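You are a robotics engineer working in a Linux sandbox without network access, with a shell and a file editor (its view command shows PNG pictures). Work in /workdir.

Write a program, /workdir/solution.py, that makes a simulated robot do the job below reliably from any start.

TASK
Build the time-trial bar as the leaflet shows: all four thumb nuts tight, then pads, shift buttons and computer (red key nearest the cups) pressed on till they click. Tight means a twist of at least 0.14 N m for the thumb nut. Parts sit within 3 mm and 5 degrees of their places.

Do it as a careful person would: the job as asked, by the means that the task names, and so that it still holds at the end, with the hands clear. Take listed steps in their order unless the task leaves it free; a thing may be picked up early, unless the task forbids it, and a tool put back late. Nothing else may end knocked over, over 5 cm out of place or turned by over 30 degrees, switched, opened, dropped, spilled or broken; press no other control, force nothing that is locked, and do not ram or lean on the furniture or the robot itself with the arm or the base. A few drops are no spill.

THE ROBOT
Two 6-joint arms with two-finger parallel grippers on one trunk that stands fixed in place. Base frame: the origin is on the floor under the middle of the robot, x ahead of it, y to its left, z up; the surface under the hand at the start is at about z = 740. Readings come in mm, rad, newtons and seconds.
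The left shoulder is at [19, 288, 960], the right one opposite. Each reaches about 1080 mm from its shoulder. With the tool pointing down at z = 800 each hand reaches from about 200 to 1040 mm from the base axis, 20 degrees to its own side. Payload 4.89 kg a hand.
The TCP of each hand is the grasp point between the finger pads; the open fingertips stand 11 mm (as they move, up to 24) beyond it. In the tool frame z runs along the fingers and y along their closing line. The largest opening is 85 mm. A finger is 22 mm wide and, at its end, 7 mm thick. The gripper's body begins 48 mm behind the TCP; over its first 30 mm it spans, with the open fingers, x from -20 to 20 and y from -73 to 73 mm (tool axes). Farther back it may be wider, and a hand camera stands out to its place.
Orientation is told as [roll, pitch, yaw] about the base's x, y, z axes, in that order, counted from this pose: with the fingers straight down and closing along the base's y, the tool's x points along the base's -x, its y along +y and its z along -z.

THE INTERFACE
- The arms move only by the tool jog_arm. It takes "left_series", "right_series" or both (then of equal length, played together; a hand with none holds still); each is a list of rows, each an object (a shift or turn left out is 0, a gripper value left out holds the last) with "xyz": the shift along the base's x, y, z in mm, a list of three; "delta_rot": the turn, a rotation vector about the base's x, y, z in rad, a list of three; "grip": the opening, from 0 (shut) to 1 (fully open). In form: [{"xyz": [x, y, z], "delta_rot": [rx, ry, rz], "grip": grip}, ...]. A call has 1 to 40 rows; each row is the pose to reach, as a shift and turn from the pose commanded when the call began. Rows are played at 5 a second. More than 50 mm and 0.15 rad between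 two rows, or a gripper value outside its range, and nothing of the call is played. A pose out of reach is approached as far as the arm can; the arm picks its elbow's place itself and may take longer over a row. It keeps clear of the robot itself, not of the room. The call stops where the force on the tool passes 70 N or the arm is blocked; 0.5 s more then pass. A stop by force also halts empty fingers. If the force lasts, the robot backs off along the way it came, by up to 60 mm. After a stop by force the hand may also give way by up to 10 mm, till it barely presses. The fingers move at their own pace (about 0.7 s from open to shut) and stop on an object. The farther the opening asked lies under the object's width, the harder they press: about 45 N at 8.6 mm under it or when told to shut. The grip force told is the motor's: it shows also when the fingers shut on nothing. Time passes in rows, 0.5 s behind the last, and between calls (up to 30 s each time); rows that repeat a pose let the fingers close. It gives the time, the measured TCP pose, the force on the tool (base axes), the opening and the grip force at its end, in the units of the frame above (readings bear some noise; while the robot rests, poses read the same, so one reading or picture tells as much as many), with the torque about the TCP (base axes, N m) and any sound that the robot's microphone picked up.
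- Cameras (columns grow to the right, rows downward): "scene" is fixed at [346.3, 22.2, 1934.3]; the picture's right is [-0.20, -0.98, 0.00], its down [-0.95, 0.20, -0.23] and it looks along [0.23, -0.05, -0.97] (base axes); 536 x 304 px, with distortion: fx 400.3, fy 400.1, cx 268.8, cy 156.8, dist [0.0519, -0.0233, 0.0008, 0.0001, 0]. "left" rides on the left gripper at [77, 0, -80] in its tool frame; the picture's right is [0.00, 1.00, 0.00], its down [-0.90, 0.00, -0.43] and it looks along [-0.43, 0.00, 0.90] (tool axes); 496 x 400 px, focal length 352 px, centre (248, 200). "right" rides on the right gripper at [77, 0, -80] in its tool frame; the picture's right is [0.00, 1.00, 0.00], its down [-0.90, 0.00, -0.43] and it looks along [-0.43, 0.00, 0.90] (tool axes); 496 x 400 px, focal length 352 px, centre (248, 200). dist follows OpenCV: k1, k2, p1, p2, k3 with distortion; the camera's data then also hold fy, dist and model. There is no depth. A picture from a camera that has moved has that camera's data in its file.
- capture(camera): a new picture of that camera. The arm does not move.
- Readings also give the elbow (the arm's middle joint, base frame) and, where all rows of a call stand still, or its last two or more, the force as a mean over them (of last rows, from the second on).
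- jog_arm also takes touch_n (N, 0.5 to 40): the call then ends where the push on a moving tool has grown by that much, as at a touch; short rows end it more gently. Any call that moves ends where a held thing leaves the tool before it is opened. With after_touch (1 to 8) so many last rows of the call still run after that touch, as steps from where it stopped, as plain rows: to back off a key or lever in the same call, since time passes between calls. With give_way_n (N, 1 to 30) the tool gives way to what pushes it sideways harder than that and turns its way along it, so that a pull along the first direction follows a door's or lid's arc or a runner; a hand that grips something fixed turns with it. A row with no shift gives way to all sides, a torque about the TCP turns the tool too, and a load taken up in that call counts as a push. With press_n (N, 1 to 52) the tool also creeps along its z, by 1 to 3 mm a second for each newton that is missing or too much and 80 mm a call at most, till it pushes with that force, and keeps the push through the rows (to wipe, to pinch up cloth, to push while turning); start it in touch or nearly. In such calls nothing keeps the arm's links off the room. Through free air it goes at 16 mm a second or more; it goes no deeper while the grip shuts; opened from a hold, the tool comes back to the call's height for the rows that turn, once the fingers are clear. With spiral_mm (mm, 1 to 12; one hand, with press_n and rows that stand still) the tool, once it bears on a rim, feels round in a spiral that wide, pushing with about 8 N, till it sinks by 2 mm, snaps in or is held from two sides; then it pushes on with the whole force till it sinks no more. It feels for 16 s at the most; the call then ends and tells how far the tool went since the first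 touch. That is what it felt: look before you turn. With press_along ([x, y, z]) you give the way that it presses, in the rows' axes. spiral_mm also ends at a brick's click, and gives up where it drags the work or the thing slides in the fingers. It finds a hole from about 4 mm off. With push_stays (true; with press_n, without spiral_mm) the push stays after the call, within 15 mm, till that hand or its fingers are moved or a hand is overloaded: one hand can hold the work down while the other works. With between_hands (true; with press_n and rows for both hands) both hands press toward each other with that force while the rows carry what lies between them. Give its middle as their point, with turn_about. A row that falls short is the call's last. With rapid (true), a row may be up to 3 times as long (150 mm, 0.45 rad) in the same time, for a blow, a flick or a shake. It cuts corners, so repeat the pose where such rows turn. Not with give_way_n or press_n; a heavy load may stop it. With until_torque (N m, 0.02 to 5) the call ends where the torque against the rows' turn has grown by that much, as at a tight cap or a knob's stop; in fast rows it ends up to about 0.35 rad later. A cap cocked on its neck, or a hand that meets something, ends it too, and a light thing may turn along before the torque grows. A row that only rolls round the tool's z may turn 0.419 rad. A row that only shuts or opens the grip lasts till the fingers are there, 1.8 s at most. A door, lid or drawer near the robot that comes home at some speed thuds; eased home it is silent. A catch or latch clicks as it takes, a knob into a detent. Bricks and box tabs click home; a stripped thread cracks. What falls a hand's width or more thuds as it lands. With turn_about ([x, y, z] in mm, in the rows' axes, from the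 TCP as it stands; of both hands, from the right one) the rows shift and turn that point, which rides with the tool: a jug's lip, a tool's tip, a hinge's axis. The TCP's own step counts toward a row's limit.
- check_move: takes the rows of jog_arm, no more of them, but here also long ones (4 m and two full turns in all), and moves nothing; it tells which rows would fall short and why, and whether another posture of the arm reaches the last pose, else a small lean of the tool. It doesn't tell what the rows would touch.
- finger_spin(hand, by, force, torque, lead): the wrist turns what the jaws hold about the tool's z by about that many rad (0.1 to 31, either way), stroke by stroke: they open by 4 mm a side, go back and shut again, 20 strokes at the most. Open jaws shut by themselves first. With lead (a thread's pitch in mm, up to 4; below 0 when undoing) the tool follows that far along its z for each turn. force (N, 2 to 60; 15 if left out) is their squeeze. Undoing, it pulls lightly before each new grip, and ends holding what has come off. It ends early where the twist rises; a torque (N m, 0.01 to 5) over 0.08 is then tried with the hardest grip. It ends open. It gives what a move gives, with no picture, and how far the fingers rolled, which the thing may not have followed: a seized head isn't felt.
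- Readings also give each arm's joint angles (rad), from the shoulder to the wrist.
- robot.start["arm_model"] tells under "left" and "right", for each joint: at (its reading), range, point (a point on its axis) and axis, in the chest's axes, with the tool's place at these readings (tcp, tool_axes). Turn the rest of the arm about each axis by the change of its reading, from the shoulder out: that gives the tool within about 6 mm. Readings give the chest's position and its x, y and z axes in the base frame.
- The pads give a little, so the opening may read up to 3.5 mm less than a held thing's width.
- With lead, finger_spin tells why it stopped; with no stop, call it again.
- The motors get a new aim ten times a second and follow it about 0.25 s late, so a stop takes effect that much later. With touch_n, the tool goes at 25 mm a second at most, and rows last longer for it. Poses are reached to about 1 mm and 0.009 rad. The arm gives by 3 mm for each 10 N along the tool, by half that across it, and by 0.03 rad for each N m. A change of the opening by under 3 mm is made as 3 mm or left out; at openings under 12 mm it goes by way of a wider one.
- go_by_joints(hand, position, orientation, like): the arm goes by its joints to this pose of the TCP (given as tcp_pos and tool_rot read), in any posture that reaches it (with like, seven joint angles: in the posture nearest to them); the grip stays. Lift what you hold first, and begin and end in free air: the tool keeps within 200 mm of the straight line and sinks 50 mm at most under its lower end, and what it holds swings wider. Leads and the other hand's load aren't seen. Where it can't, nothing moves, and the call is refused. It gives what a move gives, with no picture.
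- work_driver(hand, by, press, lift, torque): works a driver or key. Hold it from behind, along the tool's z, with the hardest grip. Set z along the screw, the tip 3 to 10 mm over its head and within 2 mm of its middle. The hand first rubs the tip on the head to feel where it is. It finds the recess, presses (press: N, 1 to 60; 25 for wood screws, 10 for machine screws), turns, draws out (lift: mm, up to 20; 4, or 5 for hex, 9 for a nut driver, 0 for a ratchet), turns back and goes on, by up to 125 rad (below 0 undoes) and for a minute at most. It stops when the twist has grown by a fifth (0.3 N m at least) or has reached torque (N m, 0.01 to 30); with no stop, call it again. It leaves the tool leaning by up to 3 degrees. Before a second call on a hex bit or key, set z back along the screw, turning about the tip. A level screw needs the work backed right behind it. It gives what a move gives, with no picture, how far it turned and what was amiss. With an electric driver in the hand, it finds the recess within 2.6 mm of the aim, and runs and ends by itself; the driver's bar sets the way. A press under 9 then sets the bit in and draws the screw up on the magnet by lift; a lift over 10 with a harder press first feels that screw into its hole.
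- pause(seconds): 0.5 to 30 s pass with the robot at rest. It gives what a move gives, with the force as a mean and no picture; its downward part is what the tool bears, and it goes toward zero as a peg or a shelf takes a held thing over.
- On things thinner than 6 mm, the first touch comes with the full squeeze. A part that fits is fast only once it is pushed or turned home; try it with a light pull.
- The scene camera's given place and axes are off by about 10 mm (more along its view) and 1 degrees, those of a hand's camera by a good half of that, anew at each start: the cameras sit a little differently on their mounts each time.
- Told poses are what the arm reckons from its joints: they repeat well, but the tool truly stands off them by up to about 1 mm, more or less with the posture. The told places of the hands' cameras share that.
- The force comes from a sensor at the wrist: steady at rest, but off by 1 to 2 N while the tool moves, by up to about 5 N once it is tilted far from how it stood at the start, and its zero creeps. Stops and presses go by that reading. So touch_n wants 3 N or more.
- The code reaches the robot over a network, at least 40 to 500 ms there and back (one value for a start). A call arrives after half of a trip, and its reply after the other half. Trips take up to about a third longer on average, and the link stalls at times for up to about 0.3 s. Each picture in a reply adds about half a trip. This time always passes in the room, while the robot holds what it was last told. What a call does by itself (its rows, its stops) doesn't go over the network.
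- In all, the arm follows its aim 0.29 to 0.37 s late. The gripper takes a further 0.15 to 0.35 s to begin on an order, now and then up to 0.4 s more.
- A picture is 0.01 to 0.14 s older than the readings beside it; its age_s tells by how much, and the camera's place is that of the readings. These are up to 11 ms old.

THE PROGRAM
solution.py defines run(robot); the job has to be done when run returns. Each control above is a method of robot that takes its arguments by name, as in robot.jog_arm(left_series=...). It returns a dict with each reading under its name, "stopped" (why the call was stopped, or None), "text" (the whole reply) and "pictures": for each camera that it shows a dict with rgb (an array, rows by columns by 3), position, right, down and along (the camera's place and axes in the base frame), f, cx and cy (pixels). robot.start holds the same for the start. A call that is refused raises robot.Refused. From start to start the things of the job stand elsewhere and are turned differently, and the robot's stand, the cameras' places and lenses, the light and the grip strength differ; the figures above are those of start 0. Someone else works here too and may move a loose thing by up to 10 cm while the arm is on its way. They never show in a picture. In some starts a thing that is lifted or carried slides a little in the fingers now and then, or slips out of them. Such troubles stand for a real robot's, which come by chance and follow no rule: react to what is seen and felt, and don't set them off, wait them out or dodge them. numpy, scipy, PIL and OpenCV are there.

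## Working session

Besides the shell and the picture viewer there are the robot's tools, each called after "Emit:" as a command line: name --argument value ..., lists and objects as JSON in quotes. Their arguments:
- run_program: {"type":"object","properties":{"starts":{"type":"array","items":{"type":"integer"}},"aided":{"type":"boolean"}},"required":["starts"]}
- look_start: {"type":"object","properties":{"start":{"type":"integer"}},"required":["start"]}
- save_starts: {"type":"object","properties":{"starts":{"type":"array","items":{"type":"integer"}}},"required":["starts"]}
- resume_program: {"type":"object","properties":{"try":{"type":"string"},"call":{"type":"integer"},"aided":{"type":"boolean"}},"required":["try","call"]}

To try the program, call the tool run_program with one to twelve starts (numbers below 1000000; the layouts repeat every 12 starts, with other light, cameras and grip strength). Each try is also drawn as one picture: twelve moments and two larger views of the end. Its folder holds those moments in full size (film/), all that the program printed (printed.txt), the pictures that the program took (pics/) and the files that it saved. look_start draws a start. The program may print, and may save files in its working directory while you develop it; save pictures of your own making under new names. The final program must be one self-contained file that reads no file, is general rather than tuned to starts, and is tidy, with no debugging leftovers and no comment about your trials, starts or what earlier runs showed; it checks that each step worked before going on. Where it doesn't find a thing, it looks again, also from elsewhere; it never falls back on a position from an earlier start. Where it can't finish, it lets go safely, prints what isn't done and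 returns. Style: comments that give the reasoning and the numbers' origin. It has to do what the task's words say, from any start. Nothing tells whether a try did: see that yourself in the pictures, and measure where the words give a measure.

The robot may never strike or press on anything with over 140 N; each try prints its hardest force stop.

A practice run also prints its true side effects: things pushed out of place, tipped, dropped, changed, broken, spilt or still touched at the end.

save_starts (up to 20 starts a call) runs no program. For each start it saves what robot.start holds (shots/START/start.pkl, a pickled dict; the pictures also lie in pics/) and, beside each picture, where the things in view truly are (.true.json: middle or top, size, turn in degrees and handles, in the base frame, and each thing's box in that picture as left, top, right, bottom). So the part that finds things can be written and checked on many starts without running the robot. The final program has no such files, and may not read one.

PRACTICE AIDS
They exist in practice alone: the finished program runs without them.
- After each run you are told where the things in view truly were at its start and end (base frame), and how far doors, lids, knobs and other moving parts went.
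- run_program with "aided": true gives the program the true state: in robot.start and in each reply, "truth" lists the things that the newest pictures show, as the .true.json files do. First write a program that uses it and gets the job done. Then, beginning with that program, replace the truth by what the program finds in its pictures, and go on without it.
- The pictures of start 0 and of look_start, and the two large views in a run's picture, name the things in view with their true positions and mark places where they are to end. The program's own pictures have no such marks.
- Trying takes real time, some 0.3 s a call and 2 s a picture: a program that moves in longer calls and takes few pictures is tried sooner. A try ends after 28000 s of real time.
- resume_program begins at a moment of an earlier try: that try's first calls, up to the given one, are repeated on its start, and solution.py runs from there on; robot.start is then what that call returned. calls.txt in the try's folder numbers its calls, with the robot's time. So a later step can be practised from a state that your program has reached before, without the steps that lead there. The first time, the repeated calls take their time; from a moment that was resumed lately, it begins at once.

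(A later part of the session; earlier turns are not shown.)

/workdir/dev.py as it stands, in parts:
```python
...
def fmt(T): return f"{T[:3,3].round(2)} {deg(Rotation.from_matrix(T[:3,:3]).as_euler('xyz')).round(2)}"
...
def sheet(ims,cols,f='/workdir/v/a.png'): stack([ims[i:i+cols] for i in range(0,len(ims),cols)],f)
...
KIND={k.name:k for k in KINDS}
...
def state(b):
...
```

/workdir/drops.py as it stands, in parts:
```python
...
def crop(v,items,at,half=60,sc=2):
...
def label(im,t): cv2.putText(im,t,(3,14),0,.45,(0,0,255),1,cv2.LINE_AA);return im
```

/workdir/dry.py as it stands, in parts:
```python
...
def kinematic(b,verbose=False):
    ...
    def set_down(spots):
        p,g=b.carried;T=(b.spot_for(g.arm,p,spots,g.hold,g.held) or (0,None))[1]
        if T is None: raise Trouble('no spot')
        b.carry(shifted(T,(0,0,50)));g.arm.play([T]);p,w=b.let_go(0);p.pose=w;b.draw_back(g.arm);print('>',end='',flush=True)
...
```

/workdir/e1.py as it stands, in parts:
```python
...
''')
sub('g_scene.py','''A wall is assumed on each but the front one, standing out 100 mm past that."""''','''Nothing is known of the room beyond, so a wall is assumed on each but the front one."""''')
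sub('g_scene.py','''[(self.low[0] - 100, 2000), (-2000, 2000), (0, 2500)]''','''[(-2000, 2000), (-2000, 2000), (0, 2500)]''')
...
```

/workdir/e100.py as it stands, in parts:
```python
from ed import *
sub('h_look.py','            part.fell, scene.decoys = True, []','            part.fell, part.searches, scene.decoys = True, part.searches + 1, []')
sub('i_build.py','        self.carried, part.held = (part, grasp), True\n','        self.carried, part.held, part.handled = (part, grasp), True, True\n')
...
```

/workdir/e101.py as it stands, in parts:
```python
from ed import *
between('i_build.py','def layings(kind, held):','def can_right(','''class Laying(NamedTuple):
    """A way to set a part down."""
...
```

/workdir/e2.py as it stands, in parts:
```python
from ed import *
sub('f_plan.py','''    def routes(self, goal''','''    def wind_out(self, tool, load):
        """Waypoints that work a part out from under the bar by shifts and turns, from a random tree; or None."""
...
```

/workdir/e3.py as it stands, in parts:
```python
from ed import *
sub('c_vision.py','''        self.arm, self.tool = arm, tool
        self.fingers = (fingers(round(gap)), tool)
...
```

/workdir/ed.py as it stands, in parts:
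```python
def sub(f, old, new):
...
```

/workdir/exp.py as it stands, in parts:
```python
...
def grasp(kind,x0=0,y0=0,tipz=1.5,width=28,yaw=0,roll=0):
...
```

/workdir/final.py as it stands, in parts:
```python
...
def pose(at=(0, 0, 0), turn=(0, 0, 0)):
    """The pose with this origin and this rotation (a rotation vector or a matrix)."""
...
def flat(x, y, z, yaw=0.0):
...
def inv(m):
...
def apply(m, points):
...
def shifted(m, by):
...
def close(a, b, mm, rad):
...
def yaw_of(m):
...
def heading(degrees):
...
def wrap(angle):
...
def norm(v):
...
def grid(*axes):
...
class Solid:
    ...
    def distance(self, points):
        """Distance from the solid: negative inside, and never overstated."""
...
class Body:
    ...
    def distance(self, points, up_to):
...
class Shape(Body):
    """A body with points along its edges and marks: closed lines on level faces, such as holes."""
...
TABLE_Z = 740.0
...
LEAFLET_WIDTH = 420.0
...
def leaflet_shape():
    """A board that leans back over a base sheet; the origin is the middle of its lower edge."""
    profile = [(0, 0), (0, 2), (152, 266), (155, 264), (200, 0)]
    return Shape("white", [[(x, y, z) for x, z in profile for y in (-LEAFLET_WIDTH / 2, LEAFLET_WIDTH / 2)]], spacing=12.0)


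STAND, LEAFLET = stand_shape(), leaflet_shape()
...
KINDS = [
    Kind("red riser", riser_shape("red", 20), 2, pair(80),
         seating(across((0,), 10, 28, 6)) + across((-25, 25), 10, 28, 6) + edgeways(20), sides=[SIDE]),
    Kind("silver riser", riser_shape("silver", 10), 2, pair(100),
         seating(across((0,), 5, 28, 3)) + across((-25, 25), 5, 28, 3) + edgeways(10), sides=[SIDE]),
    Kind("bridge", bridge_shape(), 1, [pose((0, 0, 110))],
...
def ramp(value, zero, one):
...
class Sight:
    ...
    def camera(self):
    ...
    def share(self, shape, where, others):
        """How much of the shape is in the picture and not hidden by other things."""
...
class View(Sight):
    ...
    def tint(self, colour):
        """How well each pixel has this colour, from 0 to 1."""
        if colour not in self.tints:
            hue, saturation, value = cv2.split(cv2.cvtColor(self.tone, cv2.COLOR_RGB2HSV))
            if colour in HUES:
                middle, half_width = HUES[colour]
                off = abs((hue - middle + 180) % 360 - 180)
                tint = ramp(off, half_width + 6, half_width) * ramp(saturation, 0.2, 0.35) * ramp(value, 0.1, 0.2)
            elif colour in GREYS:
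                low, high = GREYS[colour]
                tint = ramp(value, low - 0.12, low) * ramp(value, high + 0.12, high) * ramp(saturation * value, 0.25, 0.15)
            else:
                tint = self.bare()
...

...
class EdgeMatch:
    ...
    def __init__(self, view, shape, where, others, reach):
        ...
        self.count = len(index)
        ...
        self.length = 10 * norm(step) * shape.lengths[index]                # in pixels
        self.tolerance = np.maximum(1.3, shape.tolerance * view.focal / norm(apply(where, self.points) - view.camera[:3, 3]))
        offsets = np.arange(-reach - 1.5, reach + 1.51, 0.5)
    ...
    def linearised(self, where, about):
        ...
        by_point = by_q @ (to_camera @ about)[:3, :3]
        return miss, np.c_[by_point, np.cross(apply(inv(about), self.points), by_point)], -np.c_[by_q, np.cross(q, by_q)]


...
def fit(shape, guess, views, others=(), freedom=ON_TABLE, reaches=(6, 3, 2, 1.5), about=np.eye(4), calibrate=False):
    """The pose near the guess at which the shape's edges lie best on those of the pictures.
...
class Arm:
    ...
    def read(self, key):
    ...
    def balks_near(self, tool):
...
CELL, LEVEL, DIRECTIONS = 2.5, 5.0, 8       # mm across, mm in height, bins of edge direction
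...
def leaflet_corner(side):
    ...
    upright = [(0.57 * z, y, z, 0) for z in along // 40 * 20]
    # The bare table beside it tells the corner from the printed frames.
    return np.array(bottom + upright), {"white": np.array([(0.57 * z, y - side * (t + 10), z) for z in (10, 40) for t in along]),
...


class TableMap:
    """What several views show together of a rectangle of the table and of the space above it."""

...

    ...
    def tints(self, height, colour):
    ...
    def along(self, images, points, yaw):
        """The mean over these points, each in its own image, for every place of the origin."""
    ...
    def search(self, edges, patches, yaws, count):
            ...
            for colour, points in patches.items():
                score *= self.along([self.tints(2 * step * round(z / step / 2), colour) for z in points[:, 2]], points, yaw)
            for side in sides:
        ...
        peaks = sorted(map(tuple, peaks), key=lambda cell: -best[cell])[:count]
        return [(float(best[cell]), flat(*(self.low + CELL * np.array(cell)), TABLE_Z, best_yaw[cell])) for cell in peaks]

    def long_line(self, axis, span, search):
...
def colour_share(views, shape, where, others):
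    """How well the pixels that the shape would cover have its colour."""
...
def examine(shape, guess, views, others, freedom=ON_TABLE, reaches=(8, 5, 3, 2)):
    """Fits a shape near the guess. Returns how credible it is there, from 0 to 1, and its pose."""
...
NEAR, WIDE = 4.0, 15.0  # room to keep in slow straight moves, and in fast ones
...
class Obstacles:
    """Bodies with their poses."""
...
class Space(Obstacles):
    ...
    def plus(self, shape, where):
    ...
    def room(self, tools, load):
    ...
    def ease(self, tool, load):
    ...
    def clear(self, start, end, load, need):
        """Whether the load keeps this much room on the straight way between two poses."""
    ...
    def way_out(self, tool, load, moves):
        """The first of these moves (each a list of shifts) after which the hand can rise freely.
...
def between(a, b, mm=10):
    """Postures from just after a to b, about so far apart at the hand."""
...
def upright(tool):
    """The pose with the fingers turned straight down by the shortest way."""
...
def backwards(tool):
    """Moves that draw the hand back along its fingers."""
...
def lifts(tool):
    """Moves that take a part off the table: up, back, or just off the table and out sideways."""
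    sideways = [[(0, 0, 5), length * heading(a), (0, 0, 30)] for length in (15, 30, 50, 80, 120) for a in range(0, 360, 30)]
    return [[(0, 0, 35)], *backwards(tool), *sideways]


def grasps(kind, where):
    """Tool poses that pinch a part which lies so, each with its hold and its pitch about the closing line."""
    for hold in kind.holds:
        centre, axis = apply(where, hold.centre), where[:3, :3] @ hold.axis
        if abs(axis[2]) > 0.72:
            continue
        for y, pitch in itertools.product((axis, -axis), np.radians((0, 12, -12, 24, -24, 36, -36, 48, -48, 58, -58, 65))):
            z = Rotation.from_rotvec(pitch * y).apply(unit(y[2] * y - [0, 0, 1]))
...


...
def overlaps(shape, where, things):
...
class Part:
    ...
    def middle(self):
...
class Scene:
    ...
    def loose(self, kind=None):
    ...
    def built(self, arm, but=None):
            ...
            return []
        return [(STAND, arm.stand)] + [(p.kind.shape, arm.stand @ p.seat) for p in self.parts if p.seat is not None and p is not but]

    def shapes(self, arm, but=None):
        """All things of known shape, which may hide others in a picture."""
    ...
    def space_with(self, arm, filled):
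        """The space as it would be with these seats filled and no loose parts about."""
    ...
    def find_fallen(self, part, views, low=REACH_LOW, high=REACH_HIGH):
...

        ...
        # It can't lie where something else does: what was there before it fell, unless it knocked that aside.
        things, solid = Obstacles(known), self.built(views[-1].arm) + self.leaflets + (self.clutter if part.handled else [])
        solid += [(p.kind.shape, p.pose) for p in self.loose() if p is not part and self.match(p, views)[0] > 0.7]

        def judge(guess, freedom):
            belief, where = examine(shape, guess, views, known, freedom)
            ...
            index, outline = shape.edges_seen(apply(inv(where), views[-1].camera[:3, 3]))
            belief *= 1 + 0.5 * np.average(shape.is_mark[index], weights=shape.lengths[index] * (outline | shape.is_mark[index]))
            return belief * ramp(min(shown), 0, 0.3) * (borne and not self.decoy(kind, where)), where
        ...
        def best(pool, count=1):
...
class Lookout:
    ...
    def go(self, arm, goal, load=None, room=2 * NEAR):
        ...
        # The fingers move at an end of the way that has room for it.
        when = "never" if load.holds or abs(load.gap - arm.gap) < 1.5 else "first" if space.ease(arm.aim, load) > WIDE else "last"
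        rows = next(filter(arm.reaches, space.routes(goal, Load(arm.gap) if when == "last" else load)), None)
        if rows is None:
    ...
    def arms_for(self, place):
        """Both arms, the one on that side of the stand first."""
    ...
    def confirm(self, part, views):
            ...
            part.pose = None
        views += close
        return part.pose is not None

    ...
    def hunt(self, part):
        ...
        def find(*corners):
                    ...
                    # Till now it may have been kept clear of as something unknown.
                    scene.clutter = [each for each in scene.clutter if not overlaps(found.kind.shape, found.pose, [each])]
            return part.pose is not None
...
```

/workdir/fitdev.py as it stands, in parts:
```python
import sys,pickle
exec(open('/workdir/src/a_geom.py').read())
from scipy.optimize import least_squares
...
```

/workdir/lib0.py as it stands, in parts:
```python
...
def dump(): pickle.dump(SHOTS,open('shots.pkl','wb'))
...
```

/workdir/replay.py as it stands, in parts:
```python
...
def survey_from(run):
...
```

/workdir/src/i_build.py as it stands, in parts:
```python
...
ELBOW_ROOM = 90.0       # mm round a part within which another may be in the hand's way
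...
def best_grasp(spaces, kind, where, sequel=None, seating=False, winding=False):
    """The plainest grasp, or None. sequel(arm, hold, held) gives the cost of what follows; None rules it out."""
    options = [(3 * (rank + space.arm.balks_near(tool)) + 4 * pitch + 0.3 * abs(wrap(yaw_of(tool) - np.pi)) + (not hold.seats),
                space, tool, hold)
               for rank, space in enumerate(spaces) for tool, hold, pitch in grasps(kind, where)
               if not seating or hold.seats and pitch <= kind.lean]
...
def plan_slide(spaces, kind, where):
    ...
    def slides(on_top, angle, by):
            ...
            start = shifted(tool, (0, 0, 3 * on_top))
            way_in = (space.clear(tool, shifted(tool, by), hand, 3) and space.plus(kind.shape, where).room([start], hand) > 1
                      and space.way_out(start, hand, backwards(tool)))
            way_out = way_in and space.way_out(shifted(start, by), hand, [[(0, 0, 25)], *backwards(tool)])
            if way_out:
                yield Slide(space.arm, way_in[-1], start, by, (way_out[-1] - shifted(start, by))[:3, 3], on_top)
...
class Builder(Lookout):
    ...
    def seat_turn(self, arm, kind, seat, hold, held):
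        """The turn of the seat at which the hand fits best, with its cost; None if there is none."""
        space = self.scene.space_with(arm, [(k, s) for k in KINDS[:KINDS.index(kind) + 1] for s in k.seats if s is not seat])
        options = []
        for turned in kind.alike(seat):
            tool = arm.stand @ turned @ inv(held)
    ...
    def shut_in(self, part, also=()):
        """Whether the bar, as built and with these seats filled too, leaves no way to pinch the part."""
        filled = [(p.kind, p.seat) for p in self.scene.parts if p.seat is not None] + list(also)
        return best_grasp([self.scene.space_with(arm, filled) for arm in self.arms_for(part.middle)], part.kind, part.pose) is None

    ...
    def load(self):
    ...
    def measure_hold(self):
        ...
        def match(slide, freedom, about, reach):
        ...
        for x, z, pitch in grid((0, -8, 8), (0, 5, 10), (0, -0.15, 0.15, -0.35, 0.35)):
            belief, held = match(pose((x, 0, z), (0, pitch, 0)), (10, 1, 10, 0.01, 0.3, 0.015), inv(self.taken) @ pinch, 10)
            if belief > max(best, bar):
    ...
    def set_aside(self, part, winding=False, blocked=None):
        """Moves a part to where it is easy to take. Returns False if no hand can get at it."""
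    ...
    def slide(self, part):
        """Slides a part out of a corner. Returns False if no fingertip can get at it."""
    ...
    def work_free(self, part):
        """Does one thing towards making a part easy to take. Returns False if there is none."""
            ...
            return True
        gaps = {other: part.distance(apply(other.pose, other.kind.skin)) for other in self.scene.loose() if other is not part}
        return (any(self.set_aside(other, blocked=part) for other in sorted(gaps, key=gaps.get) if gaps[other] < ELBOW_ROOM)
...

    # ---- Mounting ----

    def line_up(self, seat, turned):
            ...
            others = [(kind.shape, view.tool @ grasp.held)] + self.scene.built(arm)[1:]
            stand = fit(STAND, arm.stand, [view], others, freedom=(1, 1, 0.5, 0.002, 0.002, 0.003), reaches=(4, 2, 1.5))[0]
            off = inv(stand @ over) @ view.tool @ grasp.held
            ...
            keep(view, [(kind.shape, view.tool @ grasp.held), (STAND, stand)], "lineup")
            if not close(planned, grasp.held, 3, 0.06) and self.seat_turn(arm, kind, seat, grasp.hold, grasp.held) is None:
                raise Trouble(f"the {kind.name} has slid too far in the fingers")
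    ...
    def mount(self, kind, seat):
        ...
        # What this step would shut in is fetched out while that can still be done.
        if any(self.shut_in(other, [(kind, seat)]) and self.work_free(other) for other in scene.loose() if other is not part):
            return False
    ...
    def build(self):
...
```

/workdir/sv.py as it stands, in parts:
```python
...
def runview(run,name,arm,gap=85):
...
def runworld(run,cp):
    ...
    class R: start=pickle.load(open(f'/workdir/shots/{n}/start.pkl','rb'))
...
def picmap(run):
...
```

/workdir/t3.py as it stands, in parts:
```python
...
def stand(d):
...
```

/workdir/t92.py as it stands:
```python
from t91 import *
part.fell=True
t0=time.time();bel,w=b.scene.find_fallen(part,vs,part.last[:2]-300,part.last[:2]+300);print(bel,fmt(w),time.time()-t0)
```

```bash
cd /workdir && cat > e102.py <<'EOF'
from ed import *
sub('b_models.py','''    return Shape("white", [[(x, y, z) for x, z in profile for y in (-LEAFLET_WIDTH / 2, LEAFLET_WIDTH / 2)]], spacing=12.0)''',
'''    corners = [(x, side * LEAFLET_WIDTH / 2, z) for x, z in profile for side in (-1, 1)]
    return Shape("white", [corners], spacing=12.0)''')
sub('c_vision.py','''                tint = ramp(value, low - 0.12, low) * ramp(value, high + 0.12, high) * ramp(saturation * value, 0.25, 0.15)''',
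'''                tint = (ramp(value, low - 0.12, low) * ramp(value, high + 0.12, high)
                        * ramp(saturation * value, 0.25, 0.15))''')
sub('c_vision.py','''        self.tolerance = np.maximum(1.3, shape.tolerance * view.focal / norm(apply(where, self.points) - view.camera[:3, 3]))''',
'''        distance = norm(apply(where, self.points) - view.camera[:3, 3])
        self.tolerance = np.maximum(1.3, shape.tolerance * view.focal / distance)''')
sub('c_vision.py','''        return miss, np.c_[by_point, np.cross(apply(inv(about), self.points), by_point)], -np.c_[by_q, np.cross(q, by_q)]''',
'''        by_turn = np.cross(apply(inv(about), self.points), by_point)
        return miss, np.c_[by_point, by_turn], -np.c_[by_q, np.cross(q, by_q)]''')
between('e_find.py','    # The bare table beside it tells','class TableMap','''    paper = np.array([(0.57 * z, y - side * (t + 10), z) for z in (10, 40) for t in along])
    # The bare table beside it tells the corner from the printed frames.
    return np.array(bottom + upright), {"white": paper, "bare": grid((10, 30), y + side * np.array([15, 30]), (0,))}


''')
sub('e_find.py','''                score *= self.along([self.tints(2 * step * round(z / step / 2), colour) for z in points[:, 2]], points, yaw)''',
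'''                tints = [self.tints(2 * step * round(z / step / 2), colour) for z in points[:, 2]]
                score *= self.along(tints, points, yaw)''')
sub('e_find.py','''        return [(float(best[cell]), flat(*(self.low + CELL * np.array(cell)), TABLE_Z, best_yaw[cell])) for cell in peaks]''',
'''        return [(float(best[cell]), flat(*(self.low + CELL * np.array(cell)), TABLE_Z, best_yaw[cell]))
                for cell in peaks]''')
sub('f_plan.py','''    sideways = [[(0, 0, 5), length * heading(a), (0, 0, 30)] for length in (15, 30, 50, 80, 120) for a in range(0, 360, 30)]''',
'''    sideways = [[(0, 0, 5), length * heading(a), (0, 0, 30)]
                for length in (15, 30, 50, 80, 120) for a in range(0, 360, 30)]''')
sub('f_plan.py','''        for y, pitch in itertools.product((axis, -axis), np.radians((0, 12, -12, 24, -24, 36, -36, 48, -48, 58, -58, 65))):''',
'''        for y, pitch in itertools.product((axis, -axis), pitches):''')
sub('f_plan.py','''    for hold in kind.holds:
        centre, axis''','''    pitches = np.radians((0, 12, -12, 24, -24, 36, -36, 48, -48, 58, -58, 65))
    for hold in kind.holds:
        centre, axis''')
sub('g_scene.py','''        return [(STAND, arm.stand)] + [(p.kind.shape, arm.stand @ p.seat) for p in self.parts if p.seat is not None and p is not but]''',
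'''        mounted = [p for p in self.parts if p.seat is not None and p is not but]
        return [(STAND, arm.stand)] + [(p.kind.shape, arm.stand @ p.seat) for p in mounted]''')
sub('g_scene.py','''        things, solid = Obstacles(known), self.built(views[-1].arm) + self.leaflets + (self.clutter if part.handled else [])
''','''        solid = self.built(views[-1].arm) + self.leaflets + (self.clutter if part.handled else [])
''')
sub('g_scene.py','''self.match(p, views)[0] > 0.7]
''','''self.match(p, views)[0] > 0.7]
        things = Obstacles(known)
''')
sub('g_scene.py','''            belief *= 1 + 0.5 * np.average(shape.is_mark[index], weights=shape.lengths[index] * (outline | shape.is_mark[index]))''',
'''            marks = shape.is_mark[index]
            belief *= 1 + 0.5 * np.average(marks, weights=shape.lengths[index] * (outline | marks))''')
sub('h_look.py','''        when = "never" if load.holds or abs(load.gap - arm.gap) < 1.5 else "first" if space.ease(arm.aim, load) > WIDE else "last"
''','''        if load.holds or abs(load.gap - arm.gap) < 1.5:
            when = "never"
        else:
            when = "first" if space.ease(arm.aim, load) > WIDE else "last"
''')
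sub('h_look.py','''                    scene.clutter = [each for each in scene.clutter if not overlaps(found.kind.shape, found.pose, [each])]''',
'''                    scene.clutter = [c for c in scene.clutter if not overlaps(found.kind.shape, found.pose, [c])]''')
sub('h_look.py','        views += close\n','        views.extend(close)\n')
between('i_build.py','    options = [(3 * (rank','               for rank, space in enumerate','''    def awkwardness(rank, space, tool, hold, pitch):
        twist = abs(wrap(yaw_of(tool) - np.pi))
        return 3 * (rank + space.arm.balks_near(tool)) + 4 * pitch + 0.3 * twist + (not hold.seats)

    options = [(awkwardness(rank, space, tool, hold, pitch), space, tool, hold)
''')
between('i_build.py','            way_in = (space.clear(tool, shifted(tool, by)','            way_out = way_in and space.way_out(shifted(start','''            way_in = (space.clear(tool, shifted(tool, by), hand, 3)
                      and space.plus(kind.shape, where).room([start], hand) > 1
                      and space.way_out(start, hand, backwards(tool)))
''')
sub('i_build.py','''        space = self.scene.space_with(arm, [(k, s) for k in KINDS[:KINDS.index(kind) + 1] for s in k.seats if s is not seat])
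        options = []
''','''        filled = [(k, s) for k in KINDS[:KINDS.index(kind) + 1] for s in k.seats if s is not seat]
        space, options = self.scene.space_with(arm, filled), []
''')
sub('i_build.py','''        return best_grasp([self.scene.space_with(arm, filled) for arm in self.arms_for(part.middle)], part.kind, part.pose) is None''',
'''        spaces = [self.scene.space_with(arm, filled) for arm in self.arms_for(part.middle)]
        return best_grasp(spaces, part.kind, part.pose) is None''')
sub('i_build.py','''            belief, held = match(pose((x, 0, z), (0, pitch, 0)), (10, 1, 10, 0.01, 0.3, 0.015), inv(self.taken) @ pinch, 10)''',
'''            guess = pose((x, 0, z), (0, pitch, 0))
            belief, held = match(guess, (10, 1, 10, 0.01, 0.3, 0.015), inv(self.taken) @ pinch, 10)''')
between('i_build.py','        gaps = {other: part.distance','    # ---- Mounting','''        gaps = {p: part.distance(apply(p.pose, p.kind.skin)) for p in self.scene.loose() if p is not part}
        neighbours = [p for p in sorted(gaps, key=gaps.get) if gaps[p] < ELBOW_ROOM]
        return any(self.set_aside(p, blocked=part) for p in neighbours) or self.slide(part)

''')
sub('i_build.py','''            stand = fit(STAND, arm.stand, [view], others, freedom=(1, 1, 0.5, 0.002, 0.002, 0.003), reaches=(4, 2, 1.5))[0]''',
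'''            stand, _ = fit(STAND, arm.stand, [view], others, (1, 1, 0.5, 0.002, 0.002, 0.003), reaches=(4, 2, 1.5))''')
sub('i_build.py','''            if not close(planned, grasp.held, 3, 0.06) and self.seat_turn(arm, kind, seat, grasp.hold, grasp.held) is None:''',
'''            slid = not close(planned, grasp.held, 3, 0.06)
            if slid and self.seat_turn(arm, kind, seat, grasp.hold, grasp.held) is None:''')
sub('i_build.py','''        if any(self.shut_in(other, [(kind, seat)]) and self.work_free(other) for other in scene.loose() if other is not part):''',
'''        if any(self.shut_in(p, [(kind, seat)]) and self.work_free(p) for p in scene.loose() if p is not part):''')
s=open('/workdir/src/a_geom.py').read()
doc='''"""Builds the time-trial bar with two arms, one at a time, by their hand cameras.

1. Survey: the stand, the leaflet, the table's edges and the parts are found by their shapes and
   colours, and each camera is calibrated on the stand.
2. In the leaflet's order, each part is looked at again, pinched, lined up over its seat by
   pictures and lowered by touch. Nuts are spun till tight, push fits are pressed till they click,
   and a last picture has to show the part on its seat.
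3. A part that is hard to get at is first set aside or slid out; one that has been moved or has
   fallen is searched for and, if need be, turned upright.
"""

'''
open('/workdir/src/a_geom.py','w').write(doc+s)
EOF
python3 e102.py && python3 make.py && grep -n "note\b\|keep(\|checkpoint\|fitted" final.py; python3 -m pyflakes final.py 2>/dev/null; (timeout 300 python3 dry.py 0 2>&1 | cut -c1-300) & (timeout 300 python3 t92.py; sed -i 's/T=(b.spot_for(g.arm,p,spots,g.hold,g.held) or (0,None))\[1\]/T=(b.spot_for(g.arm,p,spots,g.hold,g.held) or (0,None))[1]/' dry.py); wait
```

```text
never used run
never used __post_init__
2508 lines; longest 120 ; >120: 0
538:# Seeing: shapes are fitted to the edges in pictures
0.9432989771256499 [ 513.52 -320.56  784.62] [101.4   89.93  56.55] 1.8719568252563477
== 0 missing 0 park [ 300.  450. 1200.] [1087.5  560. ]
14 6 {'rows': 338, 'detours': 1, 'none': 0} .....[extension left [172.0, 0.0, 70.0] t0 r7.6]>.[extension right [172.0, 0.0, 70.0] t0 r7.6]>..[cup left [0.0, 39.0, 15.0] t28 r5.3]>....[thumb nut right [0, 0, 7] t48 r5.8]>......   t 35 {'rows': 2216, 'detours': 4, 'none': 0}
```

```bash
cd /workdir && cp final.py solution.py && cp final.py final_042.py && rm -rf src_bak_042 && cp -r src src_bak_042 && md5sum solution.py
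```

```text
181ec380f1d3088db67c478c6fa51fa1  solution.py
```

Emit:
run_program --starts '[112,113,114,115]'

```text
start 112: the program ran to its end; ended at 3397 s after 1065 calls; force stops 0; side effects: none; picture: runs/042_start112/film.png
truly, at the start (base frame, mm): tall red riser middle [970.0, 417.0, 750.0], turned 106.0 degrees; tall red riser middle [860.0, -272.0, 750.0], turned 76.0 degrees; short silver riser middle [728.0, 421.0, 745.0], turned 143.0 degrees; short silver riser middle [739.0, -340.0, 745.0], turned -21.0 degrees; blue bridge middle [810.0, 101.0, 746.0], turned -76.0 degrees; bar extension middle [538.0, 145.0, 782.0], turned 176.0 degrees; bar extension middle [476.0, -140.0, 782.0], turned -11.0 degrees; white arm cup middle [663.0, 272.0, 750.0], turned -138.0 degrees; white arm cup middle [626.0, -346.0, 750.0], turned -90.0 degrees; thumb nut middle [519.0, 309.0, 746.0], turned 141.0 degrees; thumb nut middle [864.0, 349.0, 746.0], turned -138.0 degrees; grey arm pad middle [833.0, 262.0, 750.0], turned 24.0 degrees; orange shift button middle [760.0, -21.0, 752.0], turned -75.0 degrees; thumb nut middle [886.0, -120.0, 746.0], turned -144.0 degrees; thumb nut middle [593.0, 25.0, 746.0], turned -126.0 degrees; grey arm pad middle [773.0, -107.0, 750.0], turned 168.0 degrees
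truly, at the end (base frame, mm): tall red riser middle [700.0, 69.0, 830.0], turned 90.0 degrees; tall red riser middle [700.0, -40.0, 830.0], turned 90.0 degrees; short silver riser middle [700.0, 69.0, 845.0], turned 90.0 degrees; short silver riser middle [700.0, -40.0, 845.0], turned -90.0 degrees; blue bridge middle [733.0, 15.0, 856.0], turned -90.0 degrees; bar extension middle [764.0, 70.0, 900.0], turned -90.0 degrees; bar extension middle [764.0, -40.0, 900.0], turned -90.0 degrees; white arm cup middle [701.0, 69.0, 880.0], turned -90.0 degrees; white arm cup middle [701.0, -40.0, 880.0], turned -90.0 degrees; grey arm pad middle [701.0, 69.0, 884.0], turned 90.0 degrees; orange shift button middle [761.0, -8.0, 752.0], turned -42.0 degrees; grey arm pad middle [701.0, -40.0, 884.0], turned 91.0 degrees; orange shift button middle [872.0, 70.0, 949.0], turned -89.0 degrees; bike computer middle [1014.0, -301.0, 749.0], turned 146.0 degrees
Trying again: the left arm was stopped: stopped in row 7 (left hand): the held thing left the tool; the commanded pose is now the measured one.
Trying again: the thumb nut has slid in the fingers.
Trying again: the thumb nut has slid in the fingers.
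Trying again: no hand can get at the shift button.
Trying again: no hand can get at the shift button.
Trying again: no hand can get at the shift button.
Trying again: no hand can get at the shift button.
Trying again: no hand can get at the shift button.
Trying again: no hand can get at the shift button.
Trying again: no hand can get at the shift button.
Trying again: no hand can get at the shift button.
Trying again: no hand can get at the shift button.
Trying again: no hand can get at the shift button.
Trying again: no hand can get at the shift button.
Trying again: no hand can get at the shift button.
Trying again: no hand can get at the shift button.
Trying again: no hand can get at the shift button.
Trying again: no hand can get at the shift button.
Trying again: no hand can get at the shift button.
Trying again: no hand can get at the shift button.
Trying again: no hand can get at the shift button.
Trying again: no hand can get at the shift button.
Trying again: no hand can get at the shift button.
Trying again: no hand can get at the shift button.
Trying again: no hand can get at the shift button.
Trying again: no hand can get at the shift button.
Trying again: no hand can get at the shift button.
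Trying again: no hand can get at the shift button.
Given up: the shift button could not be mounted.
Not mounted: shift button, computer.

start 113: the program ran to its end; ended at 1933 s after 757 calls; force stops 0; side effects: none; picture: runs/042_start113/film.png
truly, at the start (base frame, mm): tall red riser middle [867.0, 447.0, 750.0], turned -139.0 degrees; tall red riser middle [536.0, -319.0, 750.0], turned -150.0 degrees; short silver riser middle [835.0, 93.0, 745.0], turned -12.0 degrees; short silver riser middle [1031.0, -415.0, 745.0], turned -21.0 degrees; blue bridge middle [880.0, -83.0, 746.0], turned 95.0 degrees; bar extension middle [650.0, 156.0, 782.0], turned 97.0 degrees; bar extension middle [819.0, -276.0, 782.0], turned -77.0 degrees; white arm cup middle [615.0, 287.0, 750.0], turned 69.0 degrees; white arm cup middle [582.0, -145.0, 750.0], turned 116.0 degrees; thumb nut middle [796.0, 318.0, 746.0], turned -84.0 degrees; thumb nut middle [652.0, 63.0, 746.0], turned -91.0 degrees; grey arm pad middle [897.0, 239.0, 750.0], turned 161.0 degrees; orange shift button middle [1083.0, 238.0, 752.0], turned -133.0 degrees; thumb nut middle [679.0, -3.0, 746.0], turned 92.0 degrees; thumb nut middle [664.0, -336.0, 746.0], turned -5.0 degrees; grey arm pad middle [812.0, -419.0, 750.0], turned -67.0 degrees
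truly, at the end (base frame, mm): tall red riser middle [750.0, -90.0, 830.0], turned 90.0 degrees; tall red riser middle [750.0, 19.0, 830.0], turned -90.0 degrees; blue bridge middle [783.0, -35.0, 856.0], turned -90.0 degrees; bar extension middle [813.0, 20.0, 900.0], turned -90.0 degrees; bar extension middle [814.0, -90.0, 900.0], turned -90.0 degrees; white arm cup middle [750.0, 20.0, 880.0], turned 90.0 degrees; white arm cup middle [750.0, -90.0, 880.0], turned 90.0 degrees; grey arm pad middle [750.0, 20.0, 884.0], turned 90.0 degrees; orange shift button middle [922.0, 20.0, 949.0], turned -131.0 degrees; grey arm pad middle [750.0, -90.0, 884.0], turned -89.0 degrees; orange shift button middle [922.0, -91.0, 949.0], turned 114.0 degrees; bike computer middle [842.0, -35.0, 867.0], turned -90.0 degrees
The bar is built.

start 114: the program ran to its end; ended at 2281 s after 978 calls; force stops 0; side effects: none; picture: runs/042_start114/film.png
truly, at the start (base frame, mm): tall red riser middle [683.0, 335.0, 750.0], turned 82.0 degrees; tall red riser middle [713.0, -506.0, 750.0], turned -178.0 degrees; short silver riser middle [507.0, 147.0, 745.0], turned 37.0 degrees; short silver riser middle [515.0, -335.0, 745.0], turned -107.0 degrees; blue bridge middle [836.0, -98.0, 746.0], turned -90.0 degrees; bar extension middle [724.0, 140.0, 782.0], turned -67.0 degrees; bar extension middle [718.0, -273.0, 782.0], turned -102.0 degrees; white arm cup middle [775.0, 436.0, 750.0], turned 41.0 degrees; white arm cup middle [688.0, -389.0, 750.0], turned -8.0 degrees; thumb nut middle [629.0, -14.0, 746.0], turned -74.0 degrees; thumb nut middle [508.0, -24.0, 746.0], turned -51.0 degrees; grey arm pad middle [959.0, 274.0, 750.0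], turned 9.0 degrees; orange shift button middle [792.0, 45.0, 752.0], turned -175.0 degrees; thumb nut middle [632.0, -175.0, 746.0], turned -162.0 degrees; thumb nut middle [485.0, -422.0, 746.0], turned -43.0 degrees; grey arm pad middle [796.0, -498.0, 750.0], turned 166.0 degrees
truly, at the end (base frame, mm): tall red riser middle [699.0, -141.0, 830.0], turned 90.0 degrees; tall red riser middle [700.0, -30.0, 830.0], turned -90.0 degrees; short silver riser middle [700.0, -31.0, 845.0], turned 90.0 degrees; short silver riser middle [700.0, -140.0, 845.0], turned -90.0 degrees; blue bridge middle [733.0, -85.0, 856.0], turned -90.0 degrees; bar extension middle [764.0, -31.0, 900.0], turned -90.0 degrees; bar extension middle [764.0, -140.0, 900.0], turned -90.0 degrees; white arm cup middle [700.0, -141.0, 880.0], turned -90.0 degrees; white arm cup middle [700.0, -30.0, 880.0], turned -90.0 degrees; grey arm pad middle [700.0, -30.0, 884.0], turned 90.0 degrees; orange shift button middle [872.0, -30.0, 949.0], turned -95.0 degrees; thumb nut middle [722.0, -140.0, 880.0], turned -140.0 degrees; thumb nut middle [678.0, -140.0, 880.0], turned -38.0 degrees; grey arm pad middle [700.0, -141.0, 884.0], turned 90.0 degrees; orange shift button middle [872.0, -140.0, 949.0], turned -101.0 degrees; bike computer middle [792.0, -85.0, 867.0], turned -90.0 degrees
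Trying again: the left arm was stopped: stopped in row 5 (left hand): the held thing left the tool; the commanded pose is now the measured one.
Trying again: the right arm was stopped: stopped in row 4 (right hand): the held thing left the tool; the commanded pose is now the measured one.
Trying again: the left arm was stopped: stopped in row 13 (left hand): the held thing left the tool; the commanded pose is now the measured one.
The bar is built.

start 115: the program ran to its end; ended at 2269 s after 862 calls; force stops 0; side effects: none; picture: runs/042_start115/film.png
truly, at the start (base frame, mm): tall red riser middle [486.0, 203.0, 750.0], turned -131.0 degrees; tall red riser middle [500.0, -195.0, 750.0], turned -51.0 degrees; short silver riser middle [853.0, 558.0, 745.0], turned -119.0 degrees; short silver riser middle [515.0, -322.0, 745.0], turned 12.0 degrees; blue bridge middle [783.0, 47.0, 746.0], turned -96.0 degrees; bar extension middle [764.0, 322.0, 782.0], turned -91.0 degrees; bar extension middle [722.0, -170.0, 782.0], turned -107.0 degrees; white arm cup middle [646.0, 525.0, 750.0], turned -19.0 degrees; white arm cup middle [455.0, -15.0, 750.0], turned 124.0 degrees; thumb nut middle [453.0, 355.0, 746.0], turned -28.0 degrees; thumb nut middle [635.0, 273.0, 746.0], turned 38.0 degrees; grey arm pad middle [858.0, 464.0, 750.0], turned -69.0 degrees; orange shift button middle [705.0, 179.0, 752.0], turned 154.0 degrees; thumb nut middle [599.0, 166.0, 746.0], turned -57.0 degrees; thumb nut middle [853.0, -62.0, 746.0], turned -105.0 degrees; grey arm pad middle [764.0, -284.0, 750.0], turned -97.0 degrees
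truly, at the end (base frame, mm): tall red riser middle [650.0, 10.0, 830.0], turned -90.0 degrees; blue bridge middle [683.0, 65.0, 856.0], turned -90.0 degrees; bar extension middle [714.0, 120.0, 900.0], turned -90.0 degrees; bar extension middle [714.0, 11.0, 900.0], turned -89.0 degrees; white arm cup middle [650.0, 120.0, 880.0], turned -90.0 degrees; white arm cup middle [650.0, 10.0, 880.0], turned 88.0 degrees; grey arm pad middle [650.0, 120.0, 884.0], turned -90.0 degrees; orange shift button middle [845.0, 192.0, 752.0], turned 48.0 degrees; thumb nut middle [672.0, 10.0, 880.0], turned 0.0 degrees; thumb nut middle [628.0, 10.0, 880.0], turned -132.0 degrees; grey arm pad middle [650.0, 10.0, 884.0], turned -89.0 degrees; orange shift button middle [823.0, 119.0, 950.0], turned 101.0 degrees; bike computer middle [881.0, -297.0, 749.0], turned -7.0 degrees
Trying again: the right arm was stopped: stopped in row 9 (right hand): the held thing left the tool; the commanded pose is now the measured one.
Trying again: the left arm was stopped: stopped in row 4 (left hand): the held thing left the tool; the commanded pose is now the measured one.
Trying again: the left arm was stopped: stopped in row 5 (left hand): the held thing left the tool; the commanded pose is now the measured one.
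Trying again: the left arm was stopped: stopped in row 5 (left hand): the held thing left the tool; the commanded pose is now the measured one.
Trying again: the shift button has slid in the fingers.
Trying again: there is no free spot for the shift button.
Trying again: there is no free spot for the shift button.
Trying again: there is no free spot for the shift button.
Trying again: there is no free spot for the shift button.
Trying again: there is no free spot for the shift button.
Trying again: there is no free spot for the shift button.
Trying again: there is no free spot for the shift button.
Trying again: there is no free spot for the shift button.
Trying again: there is no free spot for the shift button.
Trying again: there is no free spot for the shift button.
Trying again: there is no free spot for the shift button.
Trying again: there is no free spot for the shift button.
Trying again: there is no free spot for the shift button.
Trying again: there is no free spot for the shift button.
Trying again: there is no free spot for the shift button.
Trying again: there is no free spot for the shift button.
Trying again: there is no free spot for the shift button.
Trying again: there is no free spot for the shift button.
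Trying again: there is no free spot for the shift button.
Trying again: there is no free spot for the shift button.
Trying again: there is no free spot for the shift button.
Trying again: there is no free spot for the shift button.
Trying again: there is no free spot for the shift button.
Trying again: there is no free spot for the shift button.
Given up: the shift button could not be mounted.
Given up: there is no free spot for the shift button.
Not mounted: shift button, shift button, computer.
```

```bash
cd /workdir; cat replay.py; ls runs/042_start112 | head; grep -n "left the tool" runs/042_start11[245]/calls.txt | cut -c1-200; sed -n '1,3p;800,806p' runs/042_start115/calls.txt | cut -c1-260
```

```text
from sv import *
import dev,sys
def survey_from(run):
    n=int(run.split('start')[1]);pm=picmap(run)
    class R: start=pickle.load(open(f'/workdir/shots/{n%12}/start.pkl','rb'))
    lens={}
    for h in ('left','right'):
        p=next(p for p in pm.values() if p.endswith(h));d=json.load(open(f'/workdir/runs/{run}/pics/{p}.json'));d['rgb']=cv2.imread(f'/workdir/runs/{run}/pics/{p}.png')[:,:,::-1].copy();lens[h]=d
    R.start['pictures']=lens
    b=Builder(R);b.park=lambda arm:None
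    names=[p for c,p in pm.items() if c<110]
    def look_from(arm,tool):
        for p in names:
            if p.endswith(arm.name):
                v=runview(run,p,arm)
                if close(v.tool,tool,12,.06): names.remove(p);return [v]
        return []
    b.look_from=look_from;b.confirm=lambda p,v:True
    b.survey();del b.look_from,b.confirm,b.park
    return b
if __name__=='__main__':
    run=sys.argv[1];b=survey_from(run);pickle.dump(state(b),open(f'runs/{run}/cp0.pkl','wb'))
calls.txt
film
film.png
pics
printed.txt
solution.py
1 0.2 s check_move
2 2.8 s jog_arm
3 3.2 s check_move
800 2165.0 s jog_arm
801 2167.2 s jog_arm
802 2169.4 s jog_arm
803 2171.6 s jog_arm
804 2173.3 s jog_arm
805 2174.7 s jog_arm
806 2175.9 s jog_arm
```

View /workdir/runs/042_start112/film.png

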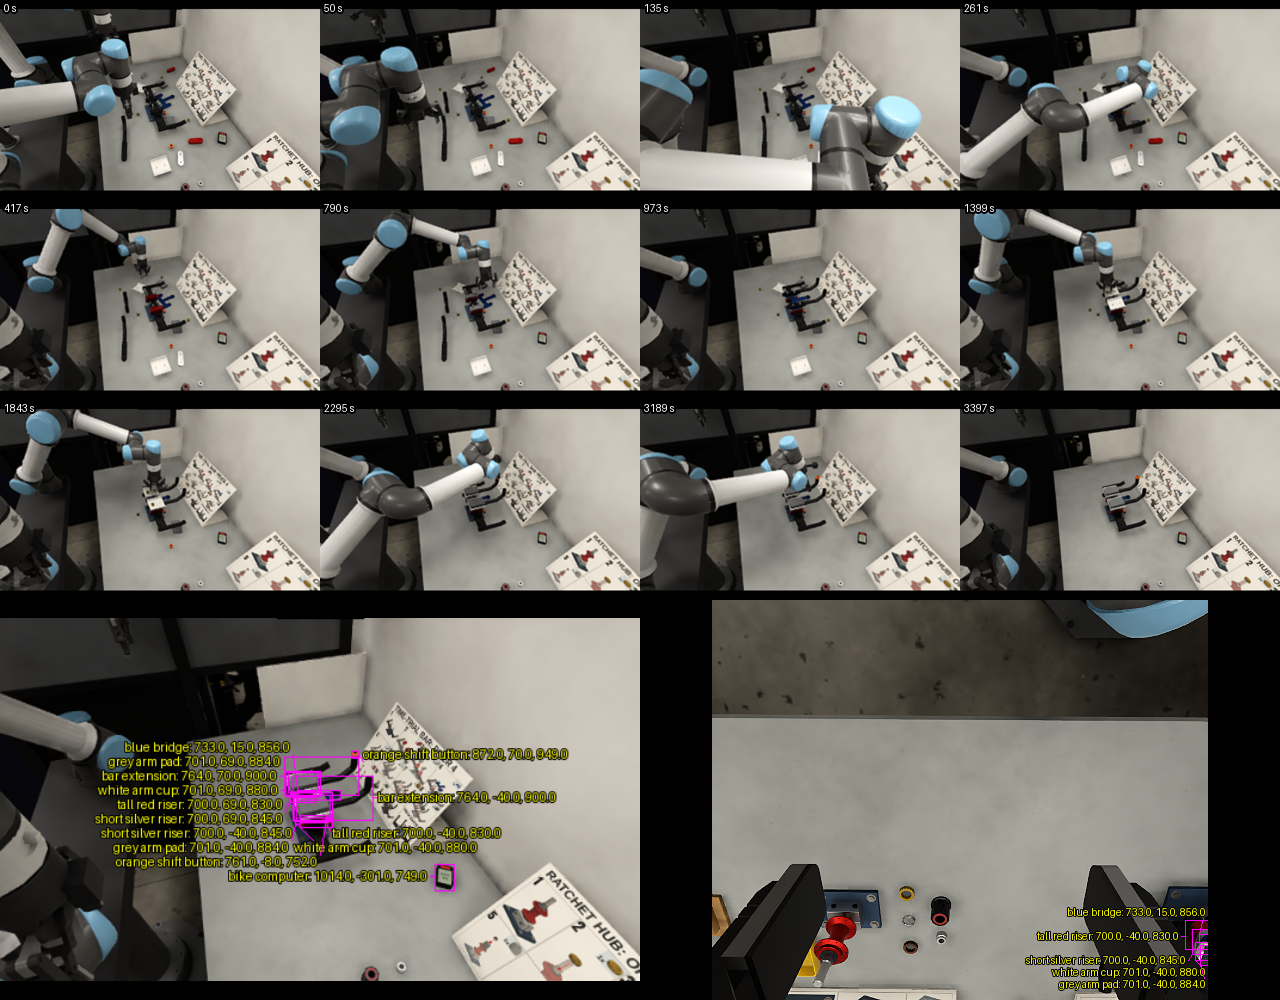

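```bash
cd /workdir && cat > t93.py <<'EOF'
from dry import *
import replay
run=sys.argv[1];b=replay.survey_from(run);pickle.dump(state(b),open(f'runs/{run}/cp0.pkl','wb'));S=b.arms[0].stand
for p in b.scene.parts: print(p.kind.name,None if p.pose is None else (inv(S)@np.r_[p.middle,1])[:3].round(),end='; ')
print(len(b.scene.clutter))
b=kinematic(runworld(run,0),False)
try: b.build()
except Trouble as e: print('FAIL',e)
EOF
timeout 560 python3 t93.py 042_start112 2>&1 | grep -v "found\|^stand\|^room" | cut -c1-400 | head -30
```

```text
red riser [ 161. -286.   10.]; red riser [270. 403.   9.]; silver riser [  40. -354.    5.]; silver riser [ 28. 406.   5.]; bridge [110.  86.   5.]; extension [-162.  132.   44.]; extension [-224. -157.   45.]; cup [-37. 257.  10.]; cup [ -74. -361.   10.]; thumb nut [-108.   10.    6.]; thumb nut [-181.  294.    7.]; thumb nut [164. 334.   6.]; thumb nut [ 186. -135.    6.]; pad [  72. -122.   10
    drag pad [ 772.2  -107.3   739.62] [-0.07 -0.06 78.31] right [794.31 -86.83 787.17] [-180.    0. -110.] [ 22.5  -38.97   0.  ] True
      dragged [0. 0. 7.] [ 0.  0. -0.] [0. 0. 0.] None
    drag shift button [759.98 -21.08 740.39] [ 0.03  0.02 -1.48] right [757.96 -21.08 791.43] [180.  20.  -0.] [ 0. 25.  0.] True
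      dragged [2.39 0.   6.58] [-0.  0. -0.] [0. 0. 0.] None
....[shift button right [0, 0, 15] t12 r2.0]>..........>    drag pad [ 794.7  -146.27  739.62] [-0.07 -0.06 78.31] right [ 816.81 -125.8   787.17] [180.   0. -90.] [-24.15  -6.47   0.  ] True
      dragged [0. 0. 7.] [0. 0. 0.] [0. 0. 0.] None
[pad right [-25.0, 0.0, 12.0] t58 r7.5]>.[shift button right [0, 0, 15] t24 r7.5]..[computer right [0.0, 0.0, 11.0] t24 r7.6]>.
```

```bash
cd /workdir && cat > t94.py <<'EOF'
from sv import *
run=sys.argv[1] if (sys:=__import__('sys')) else 0
pm=picmap(run);t={int(l.split()[0]):float(l.split()[1]) for l in open(f'runs/{run}/calls.txt')}
a,z=int(sys.argv[2]),int(sys.argv[3]);out=[]
for c,p in pm.items():
    if a<=c<=z:
        d=json.load(open(f'runs/{run}/pics/{p}.json'));P=np.array(d['position']);A=np.array(d['along']);hit=P+A*(745-P[2])/A[2]
        out.append(f"{c}({t[c]:.0f}s){p[-5:].strip('_')[0]} z{P[2]:.0f}@{hit[0]:.0f},{hit[1]:.0f}")
print(' | '.join(out))
EOF
python3 t94.py 042_start112 60 330; python3 t94.py 042_start115 680 870
```

```text
60(94s)r z1041@750,-48 | 65(106s)l z1140@752,16 | 68(110s)l z1040@751,79 | 71(115s)l z1040@815,14 | 74(120s)l z1040@749,-50 | 79(136s)r z1161@860,-560 | 82(140s)r z1160@601,-681 | 85(145s)r z1160@542,-560 | 90(153s)l z1160@861,407 | 93(158s)l z1160@601,529 | 96(163s)l z1160@540,409 | 101(203s)r z938@800,-73 | 116(255s)r z879@736,-20 | 132(294s)l z873@953,411 | 143(313s)l z1014@752,69 | 149(322s)l z995@744,69 | 153(333s)l z994@742,69 | 161(352s)r z918@866,-272 | 172(373s)r z1014@753,-40 | 175(377s)r z995@744,-39 | 179(388s)r z994@743,-39 | 187(406s)l z915@730,423 | 198(426s)l z1012@750,69 | 200(429s)l z992@742,68 | 204(439s)l z1011@751,68 | 212(457s)r z917@742,-335 | 223(477s)r z1011@751,-39 | 229(486s)r z994@740,-40 | 231(488s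)r z994@744,-39 | 235(498s)r z1013@753,-39 | 241(516s)r z938@765,4 | 244(522s)r z967@760,26 | 249(529s)r z1137@759,27 | 253(544s)r z1136@783,5 | 256(550s)r z1097@759,5 | 259(555s)r z1096@762,4 | 262(560s)r z956@741,-7 | 265(567s)r z956@761,-28 | 271(579s)l z1161@500,199 | 274(584s)l z1160@429,380 | 277(588s)l z1160@760,381 | 280(594s)l z1160@762,147 | 283(598s)l z1160@760,138 | 286(603s)l z1160@625,78 | 289(608s)l z1160@480,148 | 294(616s)r z1160@500,-199 | 297(621s)r z1160@431,-379 | 300(625s)r z1160@762,-381 | 303(630s)r z1160@762,-149 | 306(635s)r z1160@761,-139 | 309(640s)r z1160@626,-78 | 312(644s)r z1160@481,-147 | 315(649s)r z1161@859,-558 | 318(654s)r z1160@601,-678 | 321(659s)r z1161@540,-559 | 326(667s)l z1160@859,406 | 329(672s)l z1161@598,529
687(1922s)l z1047@657,-54 | 693(1932s)l z921@864,468 | 710(1958s)l z1096@853,454 | 713(1962s)l z1097@851,456 | 716(1968s)l z1136@876,456 | 720(1982s)l z1136@852,479 | 723(2015s)l z956@858,487 | 727(2031s)l z956@878,466 | 731(2043s)l z922@866,469 | 742(2063s)l z1024@705,121 | 748(2071s)l z1006@695,121 | 760(2092s)l z1051@715,121 | 768(2107s)r z920@770,-283 | 779(2127s)r z1025@705,11 | 785(2136s)r z1005@695,13 | 810(2182s)r z1064@722,13 | 814(2189s)r z881@981,-173 | 825(2208s)r z1046@1064,120 | 830(2214s)r z1026@1045,120
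```

```bash
cd /workdir && python3 t94.py 042_start112 330 480; cat > t95.py <<'EOF'
from drops import *
run='042_start112';b=runworld(run,0);sc=b.scene;P=lambda n:[p for p in sc.parts if p.kind.name==n];pm=picmap(run);R=b.arms[1];S=R.stand
for n in('red riser','silver riser'):
    for p,s in zip(P(n),KIND[n].seats): p.pose=None;p.seat=s
part=min(P('shift button'),key=lambda p:norm(p.middle[:2]-(760,-21)));sh=part.kind.shape
T=flat(761,-8,740);known=sc.shapes(R,part);ims=[]
cs=(116,241,244,249,253,256,259,262,265);vs={c:runview(run,pm[c],R) for c in cs}
if __name__=='__main__':
  for c,v in vs.items():
    G=flat(760,-21,740) if c==116 else T
    bel,w=examine(sh,G,[v],known);print(c,f'{bel:.2f}',fmt(w),f'share {v.share(sh,G,known):.2f} colour {colour_share([v],sh,w,known):.2f}')
    ims.append(label(crop(v,[(sh,w)],w[:3,3],50,3),str(c)))
  sheet(ims,5)
EOF
python3 t95.py
```

```text
332(677s)l z1160@541,407 | 337(687s)r z956@677,-95 | 340(696s)r z956@723,-96 | 343(699s)r z956@724,-94 | 348(712s)l z956@676,125 | 351(720s)l z884@721,102 | 354(723s)l z884@721,102 | 357(733s)l z931@824,104 | 372(759s)l z1092@865,105 | 375(764s)l z1092@865,106 | 378(769s)l z1133@889,104 | 382(785s)l z1132@864,80 | 385(791s)l z951@819,80 | 389(807s)l z952@841,102 | 392(817s)l z930@834,105 | 403(836s)l z1028@755,14 | 409(846s)l z1010@752,13 | 412(850s)l z1011@747,13 | 416(860s)l z1037@767,13 | 422(872s)l z916@538,165 | 433(894s)l z1013@790,68 | 439(902s)l z993@780,69 | 443(912s)l z1029@797,69 | 450(928s)r z916@472,-160 | 461(949s)r z1012@789,-41 | 464(953s)r z994@780,-40 | 468(962s)r z1029@797,-40 | 476(982s)l z921@696,288
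116 0.85 [759.37 -21.29 740.42] [0.02 0.11 5.98] share 0.95 colour 0.85
241 0.55 [760.5   -7.22 739.95] [-0.  -0.   0.1] share 0.95 colour 0.81
244 0.57 [760.97  -7.17 740.19] [ 0.   -0.01 -2.57] share 0.95 colour 0.80
249 0.69 [760.99  -6.69 740.  ] [-0.    0.   -2.28] share 0.95 colour 0.87
253 0.58 [761.17  -7.11 739.97] [ 0.    0.   -1.77] share 0.95 colour 0.90
256 0.75 [760.25  -9.92 739.98] [-0.   -0.    2.15] share 0.95 colour 0.89
259 0.56 [758.43  -7.29 740.  ] [-0.   -0.    5.76] share 0.90 colour 0.94
262 0.49 [760.3   -7.05 740.01] [ 0.   -0.    5.33] share 0.95 colour 0.86
265 0.50 [761.27  -7.9  739.93] [-0.01  0.   -2.79] share 0.95 colour 0.93
```

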